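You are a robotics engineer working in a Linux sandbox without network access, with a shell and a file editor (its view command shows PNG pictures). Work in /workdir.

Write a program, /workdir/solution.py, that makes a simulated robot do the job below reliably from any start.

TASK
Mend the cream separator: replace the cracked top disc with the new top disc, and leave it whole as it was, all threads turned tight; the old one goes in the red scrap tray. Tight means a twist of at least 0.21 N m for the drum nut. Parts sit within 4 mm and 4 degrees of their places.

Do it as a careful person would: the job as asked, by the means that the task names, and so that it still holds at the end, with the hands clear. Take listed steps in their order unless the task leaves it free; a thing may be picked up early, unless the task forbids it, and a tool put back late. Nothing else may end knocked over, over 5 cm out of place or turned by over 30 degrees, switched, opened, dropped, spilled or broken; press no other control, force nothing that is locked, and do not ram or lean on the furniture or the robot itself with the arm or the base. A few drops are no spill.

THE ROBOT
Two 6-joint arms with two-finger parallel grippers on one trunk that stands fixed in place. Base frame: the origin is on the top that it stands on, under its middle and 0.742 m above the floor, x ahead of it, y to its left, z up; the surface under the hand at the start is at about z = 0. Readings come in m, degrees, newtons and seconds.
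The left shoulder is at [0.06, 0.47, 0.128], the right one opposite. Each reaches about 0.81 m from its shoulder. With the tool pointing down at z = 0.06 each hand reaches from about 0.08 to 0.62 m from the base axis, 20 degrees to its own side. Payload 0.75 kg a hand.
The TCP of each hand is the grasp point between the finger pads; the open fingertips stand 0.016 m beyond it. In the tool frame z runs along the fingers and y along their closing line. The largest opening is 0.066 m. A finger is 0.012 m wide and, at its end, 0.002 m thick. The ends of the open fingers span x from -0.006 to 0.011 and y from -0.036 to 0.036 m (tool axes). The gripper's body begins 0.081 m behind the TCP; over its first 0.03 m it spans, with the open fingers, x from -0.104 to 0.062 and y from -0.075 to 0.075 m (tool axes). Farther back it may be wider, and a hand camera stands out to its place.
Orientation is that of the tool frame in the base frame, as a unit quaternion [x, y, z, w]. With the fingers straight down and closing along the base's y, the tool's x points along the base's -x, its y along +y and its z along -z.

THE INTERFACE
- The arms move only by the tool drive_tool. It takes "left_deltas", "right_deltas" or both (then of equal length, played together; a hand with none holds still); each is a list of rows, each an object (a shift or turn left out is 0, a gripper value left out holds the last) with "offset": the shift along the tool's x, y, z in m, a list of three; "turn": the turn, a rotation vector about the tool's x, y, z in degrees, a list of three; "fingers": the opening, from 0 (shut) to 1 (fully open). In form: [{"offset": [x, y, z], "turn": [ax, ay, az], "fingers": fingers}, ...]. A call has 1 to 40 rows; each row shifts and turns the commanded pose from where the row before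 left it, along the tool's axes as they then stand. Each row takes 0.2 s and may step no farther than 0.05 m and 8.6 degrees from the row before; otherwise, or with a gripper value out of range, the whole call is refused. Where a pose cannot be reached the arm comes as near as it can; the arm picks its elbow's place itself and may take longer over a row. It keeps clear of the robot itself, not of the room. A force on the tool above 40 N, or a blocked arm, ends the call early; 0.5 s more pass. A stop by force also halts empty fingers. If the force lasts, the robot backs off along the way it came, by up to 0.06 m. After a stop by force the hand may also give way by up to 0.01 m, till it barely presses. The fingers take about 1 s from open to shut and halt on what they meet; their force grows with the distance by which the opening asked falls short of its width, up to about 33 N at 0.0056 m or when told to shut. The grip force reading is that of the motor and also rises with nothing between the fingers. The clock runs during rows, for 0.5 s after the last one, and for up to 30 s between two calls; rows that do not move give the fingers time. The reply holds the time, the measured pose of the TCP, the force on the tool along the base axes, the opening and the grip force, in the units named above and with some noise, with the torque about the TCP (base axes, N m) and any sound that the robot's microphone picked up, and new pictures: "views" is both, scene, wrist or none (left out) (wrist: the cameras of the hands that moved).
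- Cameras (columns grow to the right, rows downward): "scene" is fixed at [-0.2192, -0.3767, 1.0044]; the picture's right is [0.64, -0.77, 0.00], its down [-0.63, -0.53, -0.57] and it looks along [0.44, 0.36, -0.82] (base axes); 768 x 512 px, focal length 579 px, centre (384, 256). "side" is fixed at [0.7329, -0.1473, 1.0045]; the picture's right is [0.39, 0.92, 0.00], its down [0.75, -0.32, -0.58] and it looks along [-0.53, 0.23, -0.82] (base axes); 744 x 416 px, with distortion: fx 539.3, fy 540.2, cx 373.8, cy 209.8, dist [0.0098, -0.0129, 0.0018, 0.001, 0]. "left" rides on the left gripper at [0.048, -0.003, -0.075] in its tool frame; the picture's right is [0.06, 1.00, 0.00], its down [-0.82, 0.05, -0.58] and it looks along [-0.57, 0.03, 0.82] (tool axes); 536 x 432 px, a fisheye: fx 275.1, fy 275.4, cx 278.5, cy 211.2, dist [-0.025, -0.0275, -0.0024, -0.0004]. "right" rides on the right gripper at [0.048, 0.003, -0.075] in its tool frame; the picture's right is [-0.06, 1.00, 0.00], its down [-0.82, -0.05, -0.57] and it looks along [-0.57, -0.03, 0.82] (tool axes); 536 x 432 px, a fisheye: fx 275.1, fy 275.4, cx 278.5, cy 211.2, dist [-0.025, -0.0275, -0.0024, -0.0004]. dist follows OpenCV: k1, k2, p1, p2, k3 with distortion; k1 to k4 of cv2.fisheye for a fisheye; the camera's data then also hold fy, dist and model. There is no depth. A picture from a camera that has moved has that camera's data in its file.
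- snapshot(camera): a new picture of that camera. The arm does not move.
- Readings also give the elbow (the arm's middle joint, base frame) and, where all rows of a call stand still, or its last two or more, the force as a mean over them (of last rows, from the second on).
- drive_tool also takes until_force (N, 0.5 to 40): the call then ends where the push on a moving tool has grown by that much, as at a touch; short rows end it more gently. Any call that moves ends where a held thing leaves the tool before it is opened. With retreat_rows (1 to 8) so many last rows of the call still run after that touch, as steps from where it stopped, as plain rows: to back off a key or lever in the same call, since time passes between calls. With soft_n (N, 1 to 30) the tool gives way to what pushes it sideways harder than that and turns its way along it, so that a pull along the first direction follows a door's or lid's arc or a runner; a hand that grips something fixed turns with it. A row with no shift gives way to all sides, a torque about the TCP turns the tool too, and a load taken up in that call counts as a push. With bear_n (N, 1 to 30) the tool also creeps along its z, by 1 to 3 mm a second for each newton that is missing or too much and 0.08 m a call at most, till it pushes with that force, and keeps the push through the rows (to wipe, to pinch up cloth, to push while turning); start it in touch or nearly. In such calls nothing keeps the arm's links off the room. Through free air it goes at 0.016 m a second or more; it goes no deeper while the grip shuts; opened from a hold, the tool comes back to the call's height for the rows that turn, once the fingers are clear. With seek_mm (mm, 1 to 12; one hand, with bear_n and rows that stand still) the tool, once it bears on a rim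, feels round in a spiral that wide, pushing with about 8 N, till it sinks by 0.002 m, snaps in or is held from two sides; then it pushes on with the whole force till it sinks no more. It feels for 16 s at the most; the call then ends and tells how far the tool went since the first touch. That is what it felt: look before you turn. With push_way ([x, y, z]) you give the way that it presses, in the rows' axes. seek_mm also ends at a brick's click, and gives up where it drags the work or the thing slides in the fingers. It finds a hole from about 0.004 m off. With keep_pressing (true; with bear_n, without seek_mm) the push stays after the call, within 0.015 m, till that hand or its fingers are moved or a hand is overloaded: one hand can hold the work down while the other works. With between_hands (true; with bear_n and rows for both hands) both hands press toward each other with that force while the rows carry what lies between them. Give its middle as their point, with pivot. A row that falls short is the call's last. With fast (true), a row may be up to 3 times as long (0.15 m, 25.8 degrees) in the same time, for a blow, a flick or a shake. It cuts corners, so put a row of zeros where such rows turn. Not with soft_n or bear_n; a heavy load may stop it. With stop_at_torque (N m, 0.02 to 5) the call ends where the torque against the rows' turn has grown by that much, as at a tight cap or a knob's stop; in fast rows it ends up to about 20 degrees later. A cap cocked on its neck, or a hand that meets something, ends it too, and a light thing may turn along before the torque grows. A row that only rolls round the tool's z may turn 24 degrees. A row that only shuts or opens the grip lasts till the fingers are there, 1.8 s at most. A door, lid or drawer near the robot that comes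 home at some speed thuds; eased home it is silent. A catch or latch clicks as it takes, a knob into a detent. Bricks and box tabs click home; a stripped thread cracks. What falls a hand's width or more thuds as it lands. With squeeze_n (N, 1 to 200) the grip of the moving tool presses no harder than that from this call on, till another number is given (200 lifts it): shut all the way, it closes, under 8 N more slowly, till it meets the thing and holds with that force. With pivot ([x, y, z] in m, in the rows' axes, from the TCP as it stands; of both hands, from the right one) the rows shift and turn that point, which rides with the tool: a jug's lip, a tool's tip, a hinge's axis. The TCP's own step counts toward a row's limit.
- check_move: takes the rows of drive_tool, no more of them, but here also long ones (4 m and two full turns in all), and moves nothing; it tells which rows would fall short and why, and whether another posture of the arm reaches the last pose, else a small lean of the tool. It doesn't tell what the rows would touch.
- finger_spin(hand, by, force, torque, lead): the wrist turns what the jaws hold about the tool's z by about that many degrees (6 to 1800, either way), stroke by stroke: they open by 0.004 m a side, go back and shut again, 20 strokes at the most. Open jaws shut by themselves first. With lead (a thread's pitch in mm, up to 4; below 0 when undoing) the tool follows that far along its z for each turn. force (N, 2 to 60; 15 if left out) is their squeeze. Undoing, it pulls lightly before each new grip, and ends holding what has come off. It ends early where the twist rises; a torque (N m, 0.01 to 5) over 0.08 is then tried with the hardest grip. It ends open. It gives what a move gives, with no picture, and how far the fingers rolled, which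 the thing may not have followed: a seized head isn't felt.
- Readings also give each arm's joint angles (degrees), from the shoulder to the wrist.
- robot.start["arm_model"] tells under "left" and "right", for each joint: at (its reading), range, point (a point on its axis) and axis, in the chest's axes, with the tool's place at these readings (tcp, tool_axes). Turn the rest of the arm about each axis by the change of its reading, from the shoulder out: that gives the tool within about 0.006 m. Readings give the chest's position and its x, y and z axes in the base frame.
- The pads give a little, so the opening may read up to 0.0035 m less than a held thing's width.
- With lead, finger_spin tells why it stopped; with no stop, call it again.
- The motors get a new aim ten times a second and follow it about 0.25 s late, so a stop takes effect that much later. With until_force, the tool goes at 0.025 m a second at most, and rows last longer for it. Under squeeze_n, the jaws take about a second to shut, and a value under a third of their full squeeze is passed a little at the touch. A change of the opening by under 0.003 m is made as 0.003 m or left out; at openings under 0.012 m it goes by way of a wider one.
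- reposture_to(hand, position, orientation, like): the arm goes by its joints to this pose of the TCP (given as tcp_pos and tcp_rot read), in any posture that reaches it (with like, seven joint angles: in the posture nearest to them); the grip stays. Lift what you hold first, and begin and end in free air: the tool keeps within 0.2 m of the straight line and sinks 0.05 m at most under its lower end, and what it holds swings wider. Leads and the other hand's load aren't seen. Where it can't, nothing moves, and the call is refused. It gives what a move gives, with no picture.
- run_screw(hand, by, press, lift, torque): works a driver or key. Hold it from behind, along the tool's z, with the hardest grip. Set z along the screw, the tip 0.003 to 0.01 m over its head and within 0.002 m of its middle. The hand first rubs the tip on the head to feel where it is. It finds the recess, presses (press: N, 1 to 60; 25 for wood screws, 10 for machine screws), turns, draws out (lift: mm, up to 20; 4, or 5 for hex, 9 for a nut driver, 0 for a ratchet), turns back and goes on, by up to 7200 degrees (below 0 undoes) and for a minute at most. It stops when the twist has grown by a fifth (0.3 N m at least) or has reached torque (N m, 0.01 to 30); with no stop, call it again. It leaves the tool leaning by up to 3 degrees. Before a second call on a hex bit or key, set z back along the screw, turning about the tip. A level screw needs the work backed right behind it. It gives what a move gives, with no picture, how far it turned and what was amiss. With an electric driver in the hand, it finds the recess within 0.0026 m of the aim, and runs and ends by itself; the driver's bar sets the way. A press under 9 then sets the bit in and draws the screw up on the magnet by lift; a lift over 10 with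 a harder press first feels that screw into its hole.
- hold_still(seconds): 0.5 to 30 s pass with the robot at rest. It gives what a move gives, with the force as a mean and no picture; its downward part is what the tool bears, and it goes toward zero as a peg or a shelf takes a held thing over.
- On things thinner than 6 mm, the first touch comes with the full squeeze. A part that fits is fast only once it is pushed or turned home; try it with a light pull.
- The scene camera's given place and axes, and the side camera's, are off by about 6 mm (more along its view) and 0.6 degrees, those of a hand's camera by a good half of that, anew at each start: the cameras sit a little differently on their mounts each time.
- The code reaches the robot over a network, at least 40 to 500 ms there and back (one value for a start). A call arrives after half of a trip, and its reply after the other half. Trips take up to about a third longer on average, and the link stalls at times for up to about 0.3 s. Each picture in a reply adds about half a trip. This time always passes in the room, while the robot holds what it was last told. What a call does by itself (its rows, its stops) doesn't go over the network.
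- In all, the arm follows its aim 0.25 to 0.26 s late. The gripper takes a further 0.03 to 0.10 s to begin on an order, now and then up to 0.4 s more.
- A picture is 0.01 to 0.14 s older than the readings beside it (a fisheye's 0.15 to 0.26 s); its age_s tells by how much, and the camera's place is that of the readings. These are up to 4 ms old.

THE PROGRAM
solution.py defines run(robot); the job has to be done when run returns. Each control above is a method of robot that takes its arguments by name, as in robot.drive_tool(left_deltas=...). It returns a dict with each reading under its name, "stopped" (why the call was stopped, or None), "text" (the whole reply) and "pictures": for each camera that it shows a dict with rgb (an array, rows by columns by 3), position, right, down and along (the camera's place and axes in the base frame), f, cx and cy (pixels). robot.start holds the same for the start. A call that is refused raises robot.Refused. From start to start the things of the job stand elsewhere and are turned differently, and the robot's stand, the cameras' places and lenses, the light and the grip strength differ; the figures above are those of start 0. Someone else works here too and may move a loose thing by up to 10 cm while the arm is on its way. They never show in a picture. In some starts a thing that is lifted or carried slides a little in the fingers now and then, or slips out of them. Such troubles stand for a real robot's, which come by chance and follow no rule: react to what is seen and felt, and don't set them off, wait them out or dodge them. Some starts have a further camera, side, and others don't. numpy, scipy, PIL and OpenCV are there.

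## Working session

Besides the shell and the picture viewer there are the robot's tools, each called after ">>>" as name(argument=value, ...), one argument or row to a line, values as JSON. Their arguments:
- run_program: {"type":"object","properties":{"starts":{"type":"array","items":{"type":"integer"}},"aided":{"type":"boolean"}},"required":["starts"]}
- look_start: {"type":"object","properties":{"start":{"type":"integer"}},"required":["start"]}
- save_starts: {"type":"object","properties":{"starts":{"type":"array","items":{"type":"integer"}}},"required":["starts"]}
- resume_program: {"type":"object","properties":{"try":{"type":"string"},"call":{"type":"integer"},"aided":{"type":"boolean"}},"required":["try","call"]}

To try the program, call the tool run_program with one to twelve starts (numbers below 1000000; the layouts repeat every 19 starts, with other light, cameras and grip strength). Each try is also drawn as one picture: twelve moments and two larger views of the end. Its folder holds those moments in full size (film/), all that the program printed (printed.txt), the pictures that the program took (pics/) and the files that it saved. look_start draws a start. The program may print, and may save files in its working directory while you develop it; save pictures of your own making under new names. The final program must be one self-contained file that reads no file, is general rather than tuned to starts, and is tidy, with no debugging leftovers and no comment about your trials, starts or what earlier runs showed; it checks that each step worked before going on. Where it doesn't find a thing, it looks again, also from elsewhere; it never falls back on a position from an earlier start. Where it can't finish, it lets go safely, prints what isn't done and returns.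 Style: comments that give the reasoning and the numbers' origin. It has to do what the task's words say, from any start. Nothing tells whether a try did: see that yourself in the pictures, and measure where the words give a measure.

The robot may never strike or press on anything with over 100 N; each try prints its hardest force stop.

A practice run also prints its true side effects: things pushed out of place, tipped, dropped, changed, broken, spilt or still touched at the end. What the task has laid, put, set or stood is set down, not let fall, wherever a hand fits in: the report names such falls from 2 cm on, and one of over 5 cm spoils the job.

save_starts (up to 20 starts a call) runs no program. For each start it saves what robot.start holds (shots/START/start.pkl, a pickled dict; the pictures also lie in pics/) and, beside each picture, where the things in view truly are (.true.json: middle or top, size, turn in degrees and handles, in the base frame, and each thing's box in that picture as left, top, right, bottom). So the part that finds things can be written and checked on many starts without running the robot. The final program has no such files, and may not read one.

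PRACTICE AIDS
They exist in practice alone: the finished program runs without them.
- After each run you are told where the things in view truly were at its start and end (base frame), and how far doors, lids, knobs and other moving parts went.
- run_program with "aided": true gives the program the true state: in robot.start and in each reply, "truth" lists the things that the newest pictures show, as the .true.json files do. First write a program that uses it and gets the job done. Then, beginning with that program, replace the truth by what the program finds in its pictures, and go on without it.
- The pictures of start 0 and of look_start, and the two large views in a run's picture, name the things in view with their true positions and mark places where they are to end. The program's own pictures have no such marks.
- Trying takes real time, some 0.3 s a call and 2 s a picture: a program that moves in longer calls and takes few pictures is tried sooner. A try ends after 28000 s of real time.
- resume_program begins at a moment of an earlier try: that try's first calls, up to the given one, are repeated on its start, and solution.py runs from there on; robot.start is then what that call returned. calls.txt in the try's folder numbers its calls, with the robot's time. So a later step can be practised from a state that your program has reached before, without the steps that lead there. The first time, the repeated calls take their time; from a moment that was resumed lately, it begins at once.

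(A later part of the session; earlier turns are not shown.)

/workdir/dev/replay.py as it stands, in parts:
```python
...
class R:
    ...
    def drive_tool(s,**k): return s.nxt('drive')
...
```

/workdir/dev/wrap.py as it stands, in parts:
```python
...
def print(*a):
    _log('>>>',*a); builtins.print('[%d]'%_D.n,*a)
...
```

View /workdir/v/a.png

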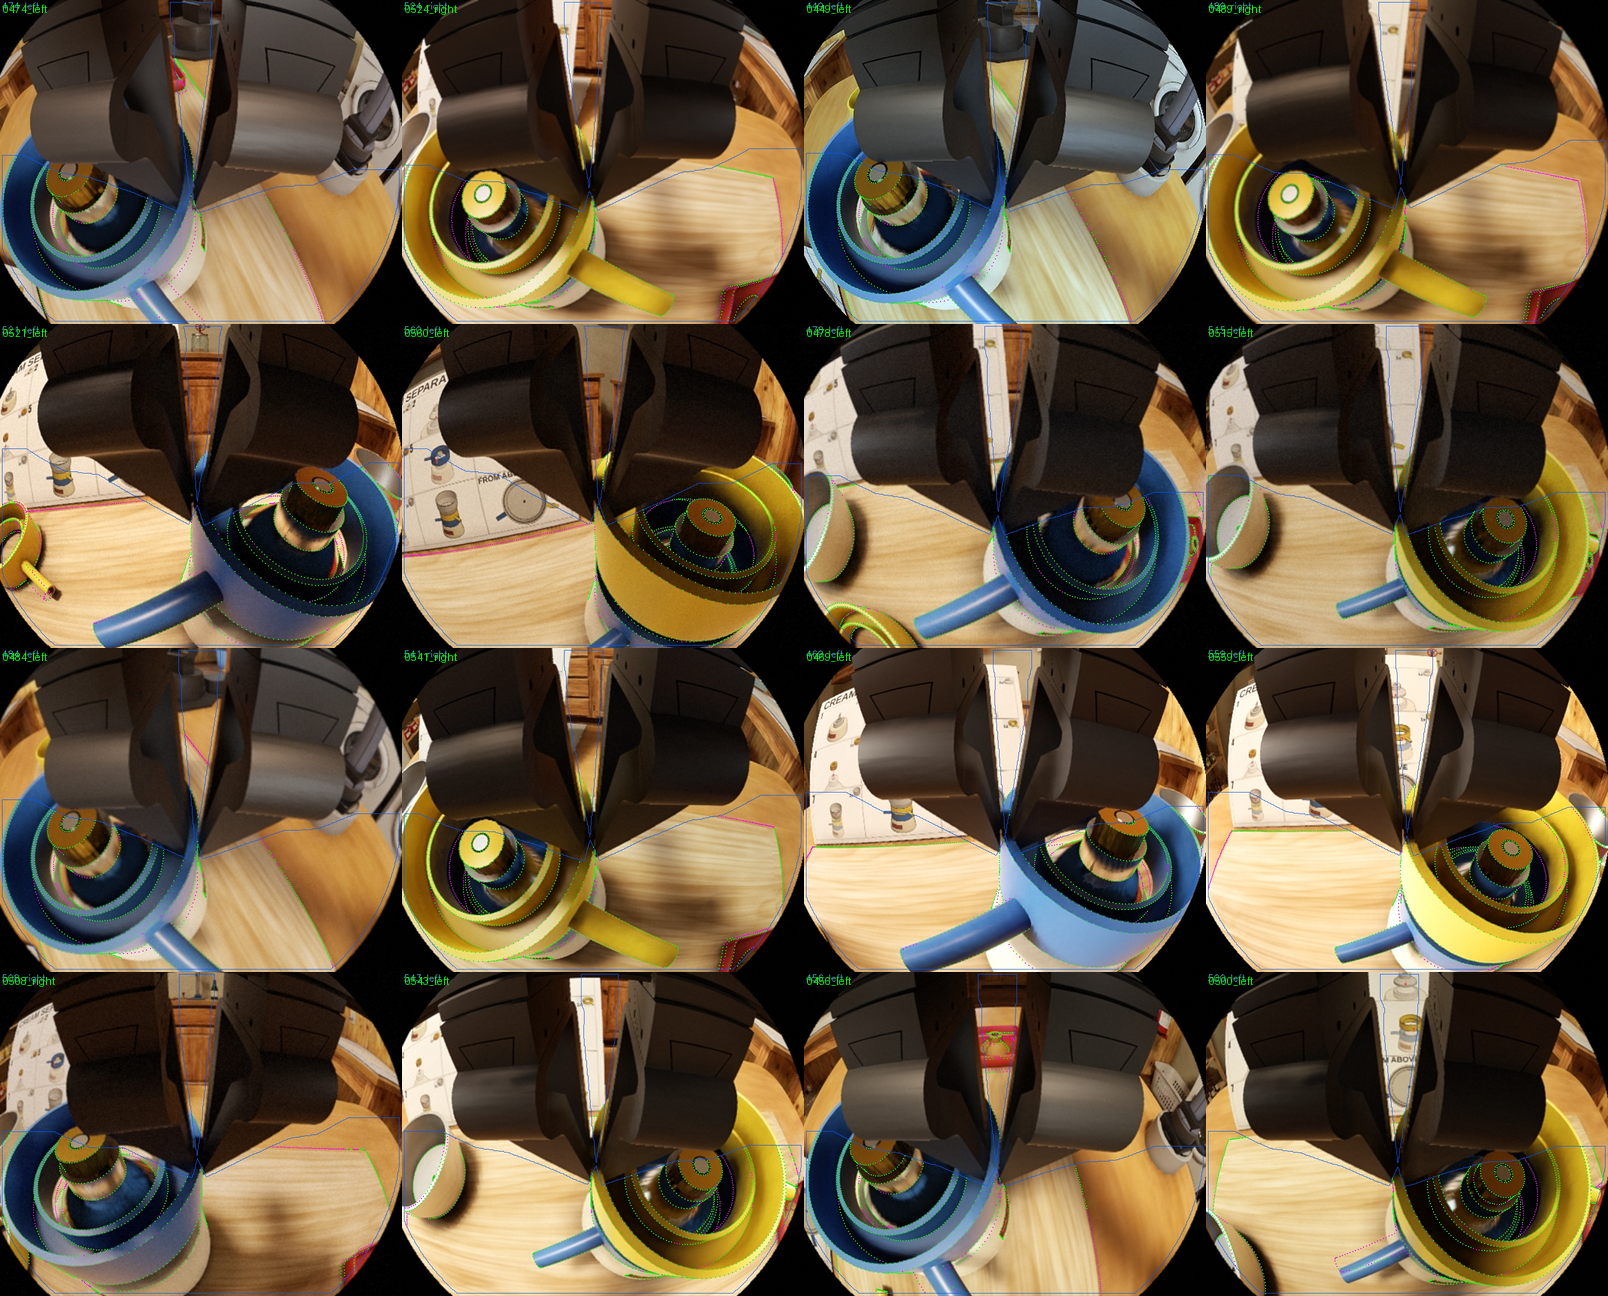

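```bash
cd /workdir; grep -B7 -A14 "lower left -10.8" runs/016_start2/log.txt | cut -c1-210; for s in 0 1 2 3 4 5 7 8; do grep "lower left" runs/016_start$s/log.txt | awk '{printf "%s ", $3}'; echo; done; grep -B22 -A3 "held up" runs/016_start4/log.txt | cut -c1-200; tail -30 runs/016_start1/log.txt | cut -c1-200 | head -5;  grep -A8 "let_go .* blue spout  *$" runs/016_start1/log.txt | cut -c1-200
```

```text
         miss [-1.7  1.1 -0.8] 0.4 deg False
    554 738s l 2 d [ 1.5  0.1 -0. ] [-0.   0.4  0.1]   -> [372.7  -5.9 209.6] F [1.0, -2.2, 0.4] T [0.1, -0.03, 0.0] op 3.2 33.0 j 38.8  
      see hand True 38/0.84/n358/z0.1 yellow spout [356.8 -57.2 163.8] tilt 0.3 yaw -109.5 [err [1. 2. 1.] tilt 0 yaw -105.0]
      see hand True 60/0.79/n265/z0.9 base [356.5 -56.4  12.5] tilt 0.2 yaw 1.8 [err [1. 1. 0.] tilt 0 yaw -90.0]
         held rel aim [ 0.7  1.  48.3] [0.1 0.1 0. ]
         miss [-0.7  1.   0.8] 0.2 deg True
    556 742s l 11 d [14.3 -1.5 33.5] [0.2 0.  0.2] {'until_force': 10}  -> [372.   -6.8 162.4] F [1.9, -5.2, 2.0] T [-0.05, -0.02, 0.01] op 3.2 33.0 j 41.0  
         lower left -10.8
        == 556 align left    
    557 743s l 2 d [ -4.   2. -10.] [ 0.6 -0.9 -0. ]   -> [372.3  -4.6 168.5] F [3.5, -5.6, 0.9] T [0.12, 0.03, 0.01] op 3.2 32.6 j 40.8  
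    558 744s l 2 d [-2.4 -0.6 -4.2] [ 0.2 -0.5 -0.1]   -> [371.8  -3.9 170. ] F [-0.9, -0.1, -3.2] T [-0.03, -0.07, -0.05] op 3.2 32.8 j 40.6  
    559 745s l 2 d [-2.6 -1.1 -2.6] [ 0.3 -0.5 -0.2]   -> [372.7  -5.4 174.5] F [0.5, 0.3, -2.0] T [0.0, -0.04, 0.01] op 3.2 33.2 j 40.5  
      see hand True 39/0.86/n351/z0.9 yellow spout [356.6 -56.9 129.5] tilt 0.7 yaw -109.7 [err [1. 2. 0.] tilt 1 yaw -105.0]
      see hand True 85/0.81/n338/z2.2 base [356.5 -56.3  12.5] tilt 0.2 yaw 1.8 [err [1. 1. 0.] tilt 0 yaw -90.0]
         held rel aim [ 0.6  0.7 14.1] [ 0.2 -0.6 -0.3]
         miss [-0.4  0.8 -2.1] 0.7 deg True
    561 747s l 5 d [ 5.7 -0.7 12.2] [-0.6  0.2  0. ] {'until_force': 10}  -> [373.6  -5.8 167.1] F [-0.7, 1.2, -1.9] T [0.01, -0.01, 0.0] op 3.2 32.8 j 41.6  
    562 748s l 3 d [ 3.2 -0.5  5. ] [-0.3  0.6  0.5] {'until_force': 10}  -> [372.5  -5.9 163.5] F [1.4, -2.8, -0.1] T [0.07, 0.08, 0.02] op 3.2 33.2 j 41.6  
    563 749s l 2 d [0.9 0.2 2.1] [-0.2  0.6  0.2] {'until_force': 10}  -> [370.8  -5.1 165.4] F [-1.6, 3.3, -1.7] T [0.0, -0.09, 0.03] op 3.2 32.1 j 41.0  
    564 750s l 3 d [-0.1 -0.   4.5] [-0.2 -0.  -0.2] {'until_force': 10}  -> [371.6  -5.7 165. ] F [-2.3, 4.0, -2.4] T [0.14, -0.01, 0.01] op 3.2 33.0 j 41.0  
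    565 751s l 2 d [0.6 0.3 3.8] [-0.1  0.1 -0.2] {'until_force': 10}  -> [372.7  -6.5 163.6] F [-0.9, 1.0, 0.4] T [0.1, 0.04, 0.02] op 3.2 33.1 j 41.3  
    566 752s l 2 d [1.3 0.7 2. ] [-0.1  0.2  0.2] {'until_force': 10}  -> [373.1  -7.2 161.5] F [-0.3, -2.7, 7.4] T [0.17, 0.38, 0.0] op 3.2 32.8 j 41.4  
0.1 0.3 -1.3 1.1 0.9 0.3 -10.0 0.6 -0.6 1.0 0.4 2.1 0.4 0.8 1.0 0.4 -5.7 0.4 1.4 1.5 0.0 -7.0 0.0 -1.2 0.4 0.8 0.2 -0.0 
-6.6 1.4 -0.4 0.5 -0.0 0.4 -9.4 1.3 -9.9 0.4 1.3 1.5 -1.4 -2.0 0.5 1.3 -5.2 -0.3 -0.4 1.1 -2.3 -0.9 -0.1 -1.1 1.4 1.2 -0.4 1.3 
-5.2 0.1 -2.4 2.9 0.5 0.2 -6.7 0.7 -4.6 -0.8 -1.0 1.8 -0.5 -8.5 0.7 1.0 -7.1 1.4 -1.1 1.2 -0.5 -11.8 1.4 -0.5 -10.8 0.2 -2.2 0.6 
-5.7 0.6 0.4 0.5 0.5 0.3 1.3 1.0 -3.7 0.3 -1.0 1.4 -0.6 -7.4 0.2 -1.0 0.3 -0.3 -0.5 2.0 0.3 -1.6 -0.3 0.9 0.6 1.1 0.9 1.1 
-0.3 1.5 -5.2 1.8 -2.8 0.3 -8.3 0.3 0.8 0.2 -1.1 1.8 -0.1 -0.6 0.3 0.8 0.5 0.1 -0.2 1.4 -0.7 -0.8 -0.3 -1.0 -4.3 3.2 -0.1 -0.5 0.8 1.5 
-0.4 0.1 -0.0 1.0 0.5 0.4 -8.3 -0.3 -2.6 0.1 -0.6 1.4 0.0 0.1 0.1 -0.5 -8.5 -0.5 1.2 0.4 -0.5 -2.3 0.5 1.3 0.2 -0.1 0.6 -0.7 1.4 0.4 -0.4 0.7 
-10.0 2.0 1.2 0.0 0.1 0.9 -11.1 -0.2 -0.2 1.2 -3.6 1.2 -0.5 -4.9 0.2 1.0 0.3 0.0 0.1 1.5 -1.7 -0.1 0.8 -0.9 0.3 0.1 0.4 0.5 
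-8.3 1.1 0.9 1.2 -3.2 0.2 0.1 0.2 -0.1 1.5 0.9 2.1 1.1 -0.8 1.5 1.0 0.4 0.5 -1.1 1.7 0.7 -0.2 0.1 0.1 -2.9 0.7 0.1 0.7 
        == 512 align right    
    513 720s r 2 d [-1.9 -0.  14.4] [-0.6  0.9  0.8]   -> [320.2 -58.7 214.2] F [-0.4, -0.4, -0.3] T [-0.02, -0.03, 0.01] op 2.4 33.1 j 47.4  
    514 721s r 2 d [ 2.  -1.3  3.6] [ 0.4  0.6 -0.2]   -> [319.2 -60.1 209.6] F [-1.8, -2.3, -1.3] T [0.05, -0.07, 0.01] op 2.4 33.3 j 47.3  
      see hand True 39/0.84/n388/z0.1 yellow spout [299.   -3.1 163.4] tilt 0.2 yaw -109.3 [err [-7.  1. -0.] tilt 0 yaw -109.0]
      see hand True 95/0.83/n373/z1.4 base [298.8  -3.6  12.3] tilt 0.2 yaw 0.3 [err [-6.  2.  0.] tilt 0 yaw -90.0]
         held rel aim [-0.5  0.6 48.3] [-0.1 -0.1 -0.3]
         miss [-0.7 -0.2  0.7] 0.3 deg True
    516 725s r 11 d [ 0.9 -0.2 36.3] [-0.  -0.1 -0.4] {'until_force': 10}  -> [318.7 -60.6 169. ] F [1.0, 2.2, 0.2] T [-0.14, 0.06, 0.01] op 2.4 32.7 j 47.0  
         lower left -4.3
        == 516 align right    
    517 726s r 2 d [ 0.2  0.1 -4.3] [-0.7 -0.8 -0.1]   -> [319.  -60.6 166. ] F [2.3, 3.4, -1.0] T [-0.07, 0.01, 0.03] op 2.4 33.1 j 47.1  
    518 727s r 2 d [ 0.4  0.1 -7.3] [-0.8 -0.6 -0.2]   -> [318.9 -60.4 170.4] F [2.0, 2.7, -1.5] T [-0.03, 0.01, 0.01] op 2.4 33.4 j 46.9  
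    519 728s r 2 d [ 0.3 -0.  -2.9] [-0.1  0.1  0.2]   -> [318.5 -60.5 173.8] F [1.4, 2.7, -1.4] T [0.03, -0.08, 0.0] op 2.4 33.1 j 46.8  
      see hand True 39/0.84/n388/z0.1 yellow spout [298.2  -3.2 128.3] tilt 0.3 yaw -108.9 [err [-7.  2.  1.] tilt 0 yaw -108.0]
      see hand True 83/0.81/n289/z2.1 base [298.7  -3.6  12.3] tilt 0.2 yaw 0.4 [err [-6.  2.  0.] tilt 0 yaw -90.0]
         held rel aim [-0.1 -0.3 12.5] [-0.1  0.3  0.2]
         miss [ 0.3 -0.2 -0.5] 0.4 deg True
    521 730s r 5 d [ 0.1  0.  12.2] [0.4 0.1 0.2] {'until_force': 10}  -> [318.5 -60.4 166.2] F [3.2, 3.6, 0.2] T [-0.13, -0.01, 0.02] op 2.4 32.9 j 46.9  
    522 731s r 3 d [ 0.2 -0.   4.2] [0.4 0.2 0.1] {'until_force': 10}  -> [318.3 -60.7 166.2] F [2.5, 2.3, 0.5] T [-0.09, 0.07, -0.03] op 2.4 33.5 j 47.4  
    523 733s r 3 d [-0.1  0.2  4.3] [ 0.4  0.1 -0.4] {'until_force': 10}  -> [318.5 -60.  165.5] F [0.6, 2.3, -0.3] T [-0.09, 0.06, -0.02] op 2.4 32.6 j 47.4  
    524 734s r 2 d [ 0.2 -0.4  3.6] [ 0.3  0.5 -0.2] {'until_force': 10}  -> [317.7 -59.7 165.1] F [0.2, 0.8, 1.0] T [-0.09, -0.01, 0.01] op 2.4 32.7 j 46.9  
         lower left 3.2
>>> The yellow spout is held up 3 mm above its place.
      == 524 bring right yellow spout  
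        == 524 travel right 
    525 735s r 4 d [ -1.    0.2 -57.5] [-0.   0.   0.2]   -> [316.1 -62.5 219.3] F [-1.5, -3.0, -2.1] T [0.04, -0.05, -0.03] op 2.4 33.1 j 46.9  
         held rel aim [ 1.5  1.7 11.2] [ 0.2 -0.3  0.3]
         miss [-1.5 -1.7  0.8] 0.4 deg False
    530 806s l 2 d [ 1.  -1.1 -0. ] [0.3 0.3 0.1]   -> [309.9  67.4 238.7] F [0.2, -0.1, -3.1] T [0.1, -0.06, 0.01] op 3.2 33.0 j 58.2  
    531 808s l 2 d [ 0.4 -0.5 -0. ] [0.1 0.1 0. ]   -> [310.3  65.3 238.3] F [3.2, -3.2, 0.7] T [0.2, 0.03, 0.01] op 3.2 32.8 j 58.2  
    532 809s l 2 d [ 0.7  1.3 -0. ] [-0.4  0.2  0.1]   -> [310.2  65.8 237.7] F [2.8, -3.5, 0.1] T [0.04, -0.03, 0.0] op 3.2 33.1 j 58.2  
      == 451 let_go left blue spout  
    452 706s l 2 d [0 0 0] [0 0 0]  0.30303030303030304 -> [250.7  14.4 117.9] F [0.5, -1.1, 0.4] T [0.05, 0.06, 0.03] op 19.6 0.1 j -47.0  
        == 452 travel left 
    453 707s l 5 d [  2.5   3.1 -72.6] [-0.   0.  -0.7]   -> [251.1  14.8 184.9] F [-1.4, 4.1, -2.5] T [-0.08, -0.08, -0.03] op 19.6 0.0 j -47.1  
    454 709s l 2 d [-0.5  0.2 -5.8] [-0.6 -0.6 -0. ]   -> [251.2  14.  185.9] F [-0.1, 2.2, -1.7] T [-0.03, -0.04, 0.01] op 19.6 0.0 j -47.1  
    455 710s l 2 d [ 0.1 -0.2 -4.8] [-0.5 -0.5 -0. ]   -> [251.7  13.2 185.9] F [2.6, -5.6, 0.6] T [0.08, 0.03, -0.01] op 19.6 0.0 j -47.1  
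    456 711s l 2 d [ 0.6 -1.  -4.8] [-0.2 -0.2 -0. ]   -> [251.   14.1 187.2] F [0.9, -0.3, -2.1] T [-0.09, -0.01, -0.06] op 19.6 0.1 j -47.1  
    457 712s l 2 d [ 0.1 -0.  -3.5] [-0.4 -0.3 -0. ]   -> [251.1  14.5 191.5] F [0.3, -2.2, -0.3] T [0.0, 0.03, -0.03] op 19.6 0.0 j -47.1  
      see hand True 121/0.88/n706/z0.8 base [305.1  -7.1  12. ] tilt 0.2 yaw -1.4 [err [-0. -2.  0.] tilt 0 yaw -90.0]
```

```bash
cd /workdir; grep -n "" runs/016_start0/calls.txt | sed -n '433,440p' | cut -c1-200; grep -n "" runs/016_start8/calls.txt | sed -n '419,426p' | cut -c1-200; cat > solution.py <<'E'
import numpy as np
def run(robot):
    s=robot.start
    side='right' if s['right_tcp_pos'][2]<0.2 else 'left'
    def go(deg,n=4):
        r=robot.drive_tool(**{side+'_deltas':[{'turn':[0,0,deg]}]+[{}]*n},views='none')
        extra=[l for l in r['text'].split('\n') if l.strip() and not l.startswith(('clock','left','right','chest'))]
        print('%+.1f'%deg,'j',r[side+'_joint angles'][-1],'Tz',r[side+'_wrist_torque'][2],'op',r[side+'_opening'],extra or '')
    go(0)
    if side=='right':
        for i in range(24): go(-1)
    else:
        for i in range(30): go(1)
        for i in range(40): go(-1)
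E
```

```text
433:433 716.4 s snapshot
434:434 718.5 s drive_tool
435:435 725.7 s drive_tool
436:436 726.0 s snapshot
437:437 727.9 s drive_tool
438:438 729.9 s drive_tool
439:439 731.4 s drive_tool
440:440 732.6 s drive_tool
419:419 648.1 s snapshot
420:420 650.0 s drive_tool
421:421 659.7 s drive_tool
422:422 659.9 s snapshot
423:423 661.7 s drive_tool
424:424 663.0 s drive_tool
425:425 664.2 s drive_tool
426:426 665.4 s drive_tool
```

>>> resume_program(
  try="016_start0",
  call=437,
)

```text
start 0: the program ran to its end; ended at 773 s after 25 calls; force stops 0; side effects: cs nut is still touched; picture: runs/017_start0/film.png
truly, at the start (base frame, m): new top disc middle [0.127, -0.126, 0.024], turned 156.0 degrees; skim milk spout middle [0.296, 0.019, 0.102], turned 110.0 degrees; cream spout middle [0.296, -0.029, 0.139], turned -110.0 degrees; milk bowl middle [0.305, -0.005, 0.193], turned -90.0 degrees; scrap top [0.22, -0.3, 0.016], turned -90.0 degrees; red scrap tray middle [0.22, -0.3, 0.026], turned -90.0 degrees; separator base middle [0.305, -0.005, 0.084], turned -90.0 degrees; separator board middle [0.305, -0.005, 0.006], turned -90.0 degrees; separator leaflet middle [0.575, 0.215, 0.133], turned -90.0 degrees
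truly, at the end (base frame, m): new top disc middle [0.305, -0.004, 0.119], turned 172.0 degrees; drum hood middle [0.305, -0.005, 0.123], turned -90.0 degrees; skim milk spout middle [0.206, 0.222, 0.032], turned 116.0 degrees; cream spout middle [0.366, -0.327, 0.036], turned -120.0 degrees; milk bowl middle [0.373, 0.287, 0.05], turned -89.0 degrees; drum nut middle [0.305, -0.004, 0.15], turned -143.0 degrees; cracked top disc middle [0.221, -0.299, 0.033], turned -96.0 degrees; scrap top [0.221, -0.3, 0.016], turned -90.0 degrees; separator base middle [0.305, -0.004, 0.084], turned -90.0 degrees; separator board middle [0.305, -0.005, 0.006], turned -90.0 degrees; red scrap tray middle [0.221, -0.3, 0.026], turned -90.0 degrees; separator leaflet middle [0.575, 0.215, 0.133], turned -90.0 degrees
+0.0 j -63.1 Tz 0.06 op 0.0281 
-1.0 j -64.1 Tz 0.01 op 0.0278 
-1.0 j -64.9 Tz -0.03 op 0.0277 
-1.0 j -66.1 Tz -0.06 op 0.0276 
-1.0 j -66.8 Tz -0.05 op 0.0275 
-1.0 j -68.1 Tz 0.0 op 0.0272 
-1.0 j -68.6 Tz -0.03 op 0.0272 
-1.0 j -69.3 Tz -0.08 op 0.0271 
-1.0 j -70.3 Tz -0.1 op 0.027 
-1.0 j -71.1 Tz -0.15 op 0.027 
-1.0 j -72.2 Tz -0.14 op 0.0269 
-1.0 j -72.8 Tz -0.19 op 0.0269 
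-1.0 j -73.8 Tz -0.2 op 0.0268 
-1.0 j -74.5 Tz -0.18 op 0.0268 
-1.0 j -75.5 Tz -0.25 op 0.0268 
-1.0 j -76.3 Tz -0.3 op 0.0268 
-1.0 j -77.4 Tz -0.28 op 0.0268 
-1.0 j -78.9 Tz -0.23 op 0.0268 
-1.0 j -79.9 Tz -0.19 op 0.0268 
-1.0 j -81.3 Tz -0.16 op 0.0268 
-1.0 j -82.3 Tz -0.1 op 0.0268 
-1.0 j -83.5 Tz -0.08 op 0.0268 
-1.0 j -85.0 Tz -0.05 op 0.0268 
-1.0 j -85.9 Tz -0.05 op 0.0268 
-1.0 j -86.9 Tz -0.04 op 0.0268
```

>>> resume_program(
  try="016_start8",
  call=423,
)

```text
start 8: the program ran to its end; ended at 782 s after 71 calls; force stops 0; side effects: cs nut is still touched; picture: runs/018_start8/film.png
truly, at the start (base frame, m): new top disc middle [0.177, -0.13, 0.024], turned 25.0 degrees; skim milk spout middle [0.346, 0.069, 0.102], turned 110.0 degrees; cream spout middle [0.346, 0.021, 0.139], turned -110.0 degrees; milk bowl middle [0.355, 0.045, 0.193], turned -90.0 degrees; scrap top [0.27, -0.25, 0.016], turned -90.0 degrees; red scrap tray middle [0.27, -0.25, 0.026], turned -90.0 degrees
truly, at the end (base frame, m): new top disc middle [0.357, 0.042, 0.119], turned 11.0 degrees; drum hood middle [0.356, 0.043, 0.123], turned -73.0 degrees; skim milk spout middle [0.241, 0.19, 0.032], turned 154.0 degrees; cream spout middle [0.428, 0.233, 0.036], turned -90.0 degrees; milk bowl middle [0.274, 0.346, 0.05], turned -89.0 degrees; drum nut middle [0.357, 0.042, 0.15], turned -27.0 degrees; cracked top disc middle [0.27, -0.251, 0.033], turned -107.0 degrees; scrap top [0.271, -0.251, 0.016], turned -90.0 degrees; separator base middle [0.357, 0.042, 0.084], turned -88.0 degrees; separator board middle [0.356, 0.044, 0.006], turned -90.0 degrees; red scrap tray middle [0.271, -0.251, 0.026], turned -90.0 degrees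; separator leaflet middle [0.633, 0.204, 0.133], turned -91.0 degrees
+0.0 j 35.7 Tz -0.07 op 0.0267 
+1.0 j 35.7 Tz 0.06 op 0.0267 
+1.0 j 35.6 Tz 0.21 op 0.0267 
+1.0 j 35.3 Tz 0.31 op 0.0267 
+1.0 j 34.6 Tz 0.33 op 0.0267 
+1.0 j 33.9 Tz 0.33 op 0.0267 
+1.0 j 32.9 Tz 0.4 op 0.0267 
+1.0 j 32.1 Tz 0.38 op 0.027 
+1.0 j 31.4 Tz 0.47 op 0.027 
+1.0 j 30.4 Tz 0.44 op 0.027 
+1.0 j 29.7 Tz 0.48 op 0.027 
+1.0 j 28.5 Tz 0.51 op 0.027 
+1.0 j 27.9 Tz 0.56 op 0.027 
+1.0 j 26.5 Tz 0.5 op 0.027 
+1.0 j 25.8 Tz 0.52 op 0.0273 
+1.0 j 24.7 Tz 0.57 op 0.0273 
+1.0 j 23.7 Tz 0.53 op 0.0273 
+1.0 j 22.6 Tz 0.51 op 0.0273 
+1.0 j 21.7 Tz 0.5 op 0.0275 
+1.0 j 20.3 Tz 0.5 op 0.0275 
+1.0 j 19.3 Tz 0.46 op 0.0275 
+1.0 j 18.2 Tz 0.43 op 0.0278 
+1.0 j 17.3 Tz 0.46 op 0.0278 
+1.0 j 16.0 Tz 0.45 op 0.0278 
+1.0 j 15.3 Tz 0.42 op 0.0278 
+1.0 j 12.7 Tz 0.23 op 0.0275 
+1.0 j 12.4 Tz 0.32 op 0.0275 
+1.0 j 11.9 Tz 0.34 op 0.0275 
+1.0 j 11.1 Tz 0.41 op 0.0275 
+1.0 j 9.1 Tz 0.28 op 0.0273 
+1.0 j 8.1 Tz 0.27 op 0.027 
-1.0 j 8.1 Tz 0.18 op 0.027 
-1.0 j 8.1 Tz 0.03 op 0.027 
-1.0 j 8.8 Tz -0.02 op 0.027 
-1.0 j 9.5 Tz -0.12 op 0.0267 
-1.0 j 9.9 Tz -0.13 op 0.0267 
-1.0 j 11.2 Tz -0.12 op 0.0265 
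-1.0 j 12.2 Tz -0.15 op 0.0265 
-1.0 j 13.0 Tz -0.12 op 0.0262 
-1.0 j 13.7 Tz -0.18 op 0.0262 
-1.0 j 14.7 Tz -0.22 op 0.0262 
-1.0 j 15.6 Tz -0.18 op 0.0262 
-1.0 j 16.4 Tz -0.22 op 0.0259 
-1.0 j 17.7 Tz -0.18 op 0.0259 
-1.0 j 18.3 Tz -0.21 op 0.0259 
-1.0 j 19.4 Tz -0.26 op 0.0259 
-1.0 j 20.1 Tz -0.23 op 0.0259 
-1.0 j 21.2 Tz -0.31 op 0.0257 
-1.0 j 22.3 Tz -0.31 op 0.0257 
-1.0 j 22.8 Tz -0.37 op 0.0257 
-1.0 j 23.7 Tz -0.34 op 0.0257 
-1.0 j 25.1 Tz -0.33 op 0.0257 
-1.0 j 25.6 Tz -0.37 op 0.0257 
-1.0 j 26.6 Tz -0.39 op 0.0257 
-1.0 j 27.5 Tz -0.38 op 0.0257 
-1.0 j 28.5 Tz -0.39 op 0.0257 
-1.0 j 29.6 Tz -0.32 op 0.0257 
-1.0 j 31.3 Tz -0.24 op 0.0254 
-1.0 j 32.1 Tz -0.34 op 0.0254 
-1.0 j 32.5 Tz -0.35 op 0.0254 
-1.0 j 33.3 Tz -0.42 op 0.0254 
-1.0 j 35.3 Tz -0.3 op 0.0254 
-1.0 j 36.1 Tz -0.29 op 0.0254 
-1.0 j 37.5 Tz -0.21 op 0.0254 
-1.0 j 38.7 Tz -0.2 op 0.0254 
-1.0 j 40.0 Tz -0.14 op 0.0254 
-1.0 j 41.3 Tz -0.1 op 0.0254 
-1.0 j 42.3 Tz -0.09 op 0.0254 
-1.0 j 43.4 Tz -0.06 op 0.0254 
-1.0 j 44.9 Tz -0.02 op 0.0254 
-1.0 j 45.8 Tz -0.05 op 0.0254
```

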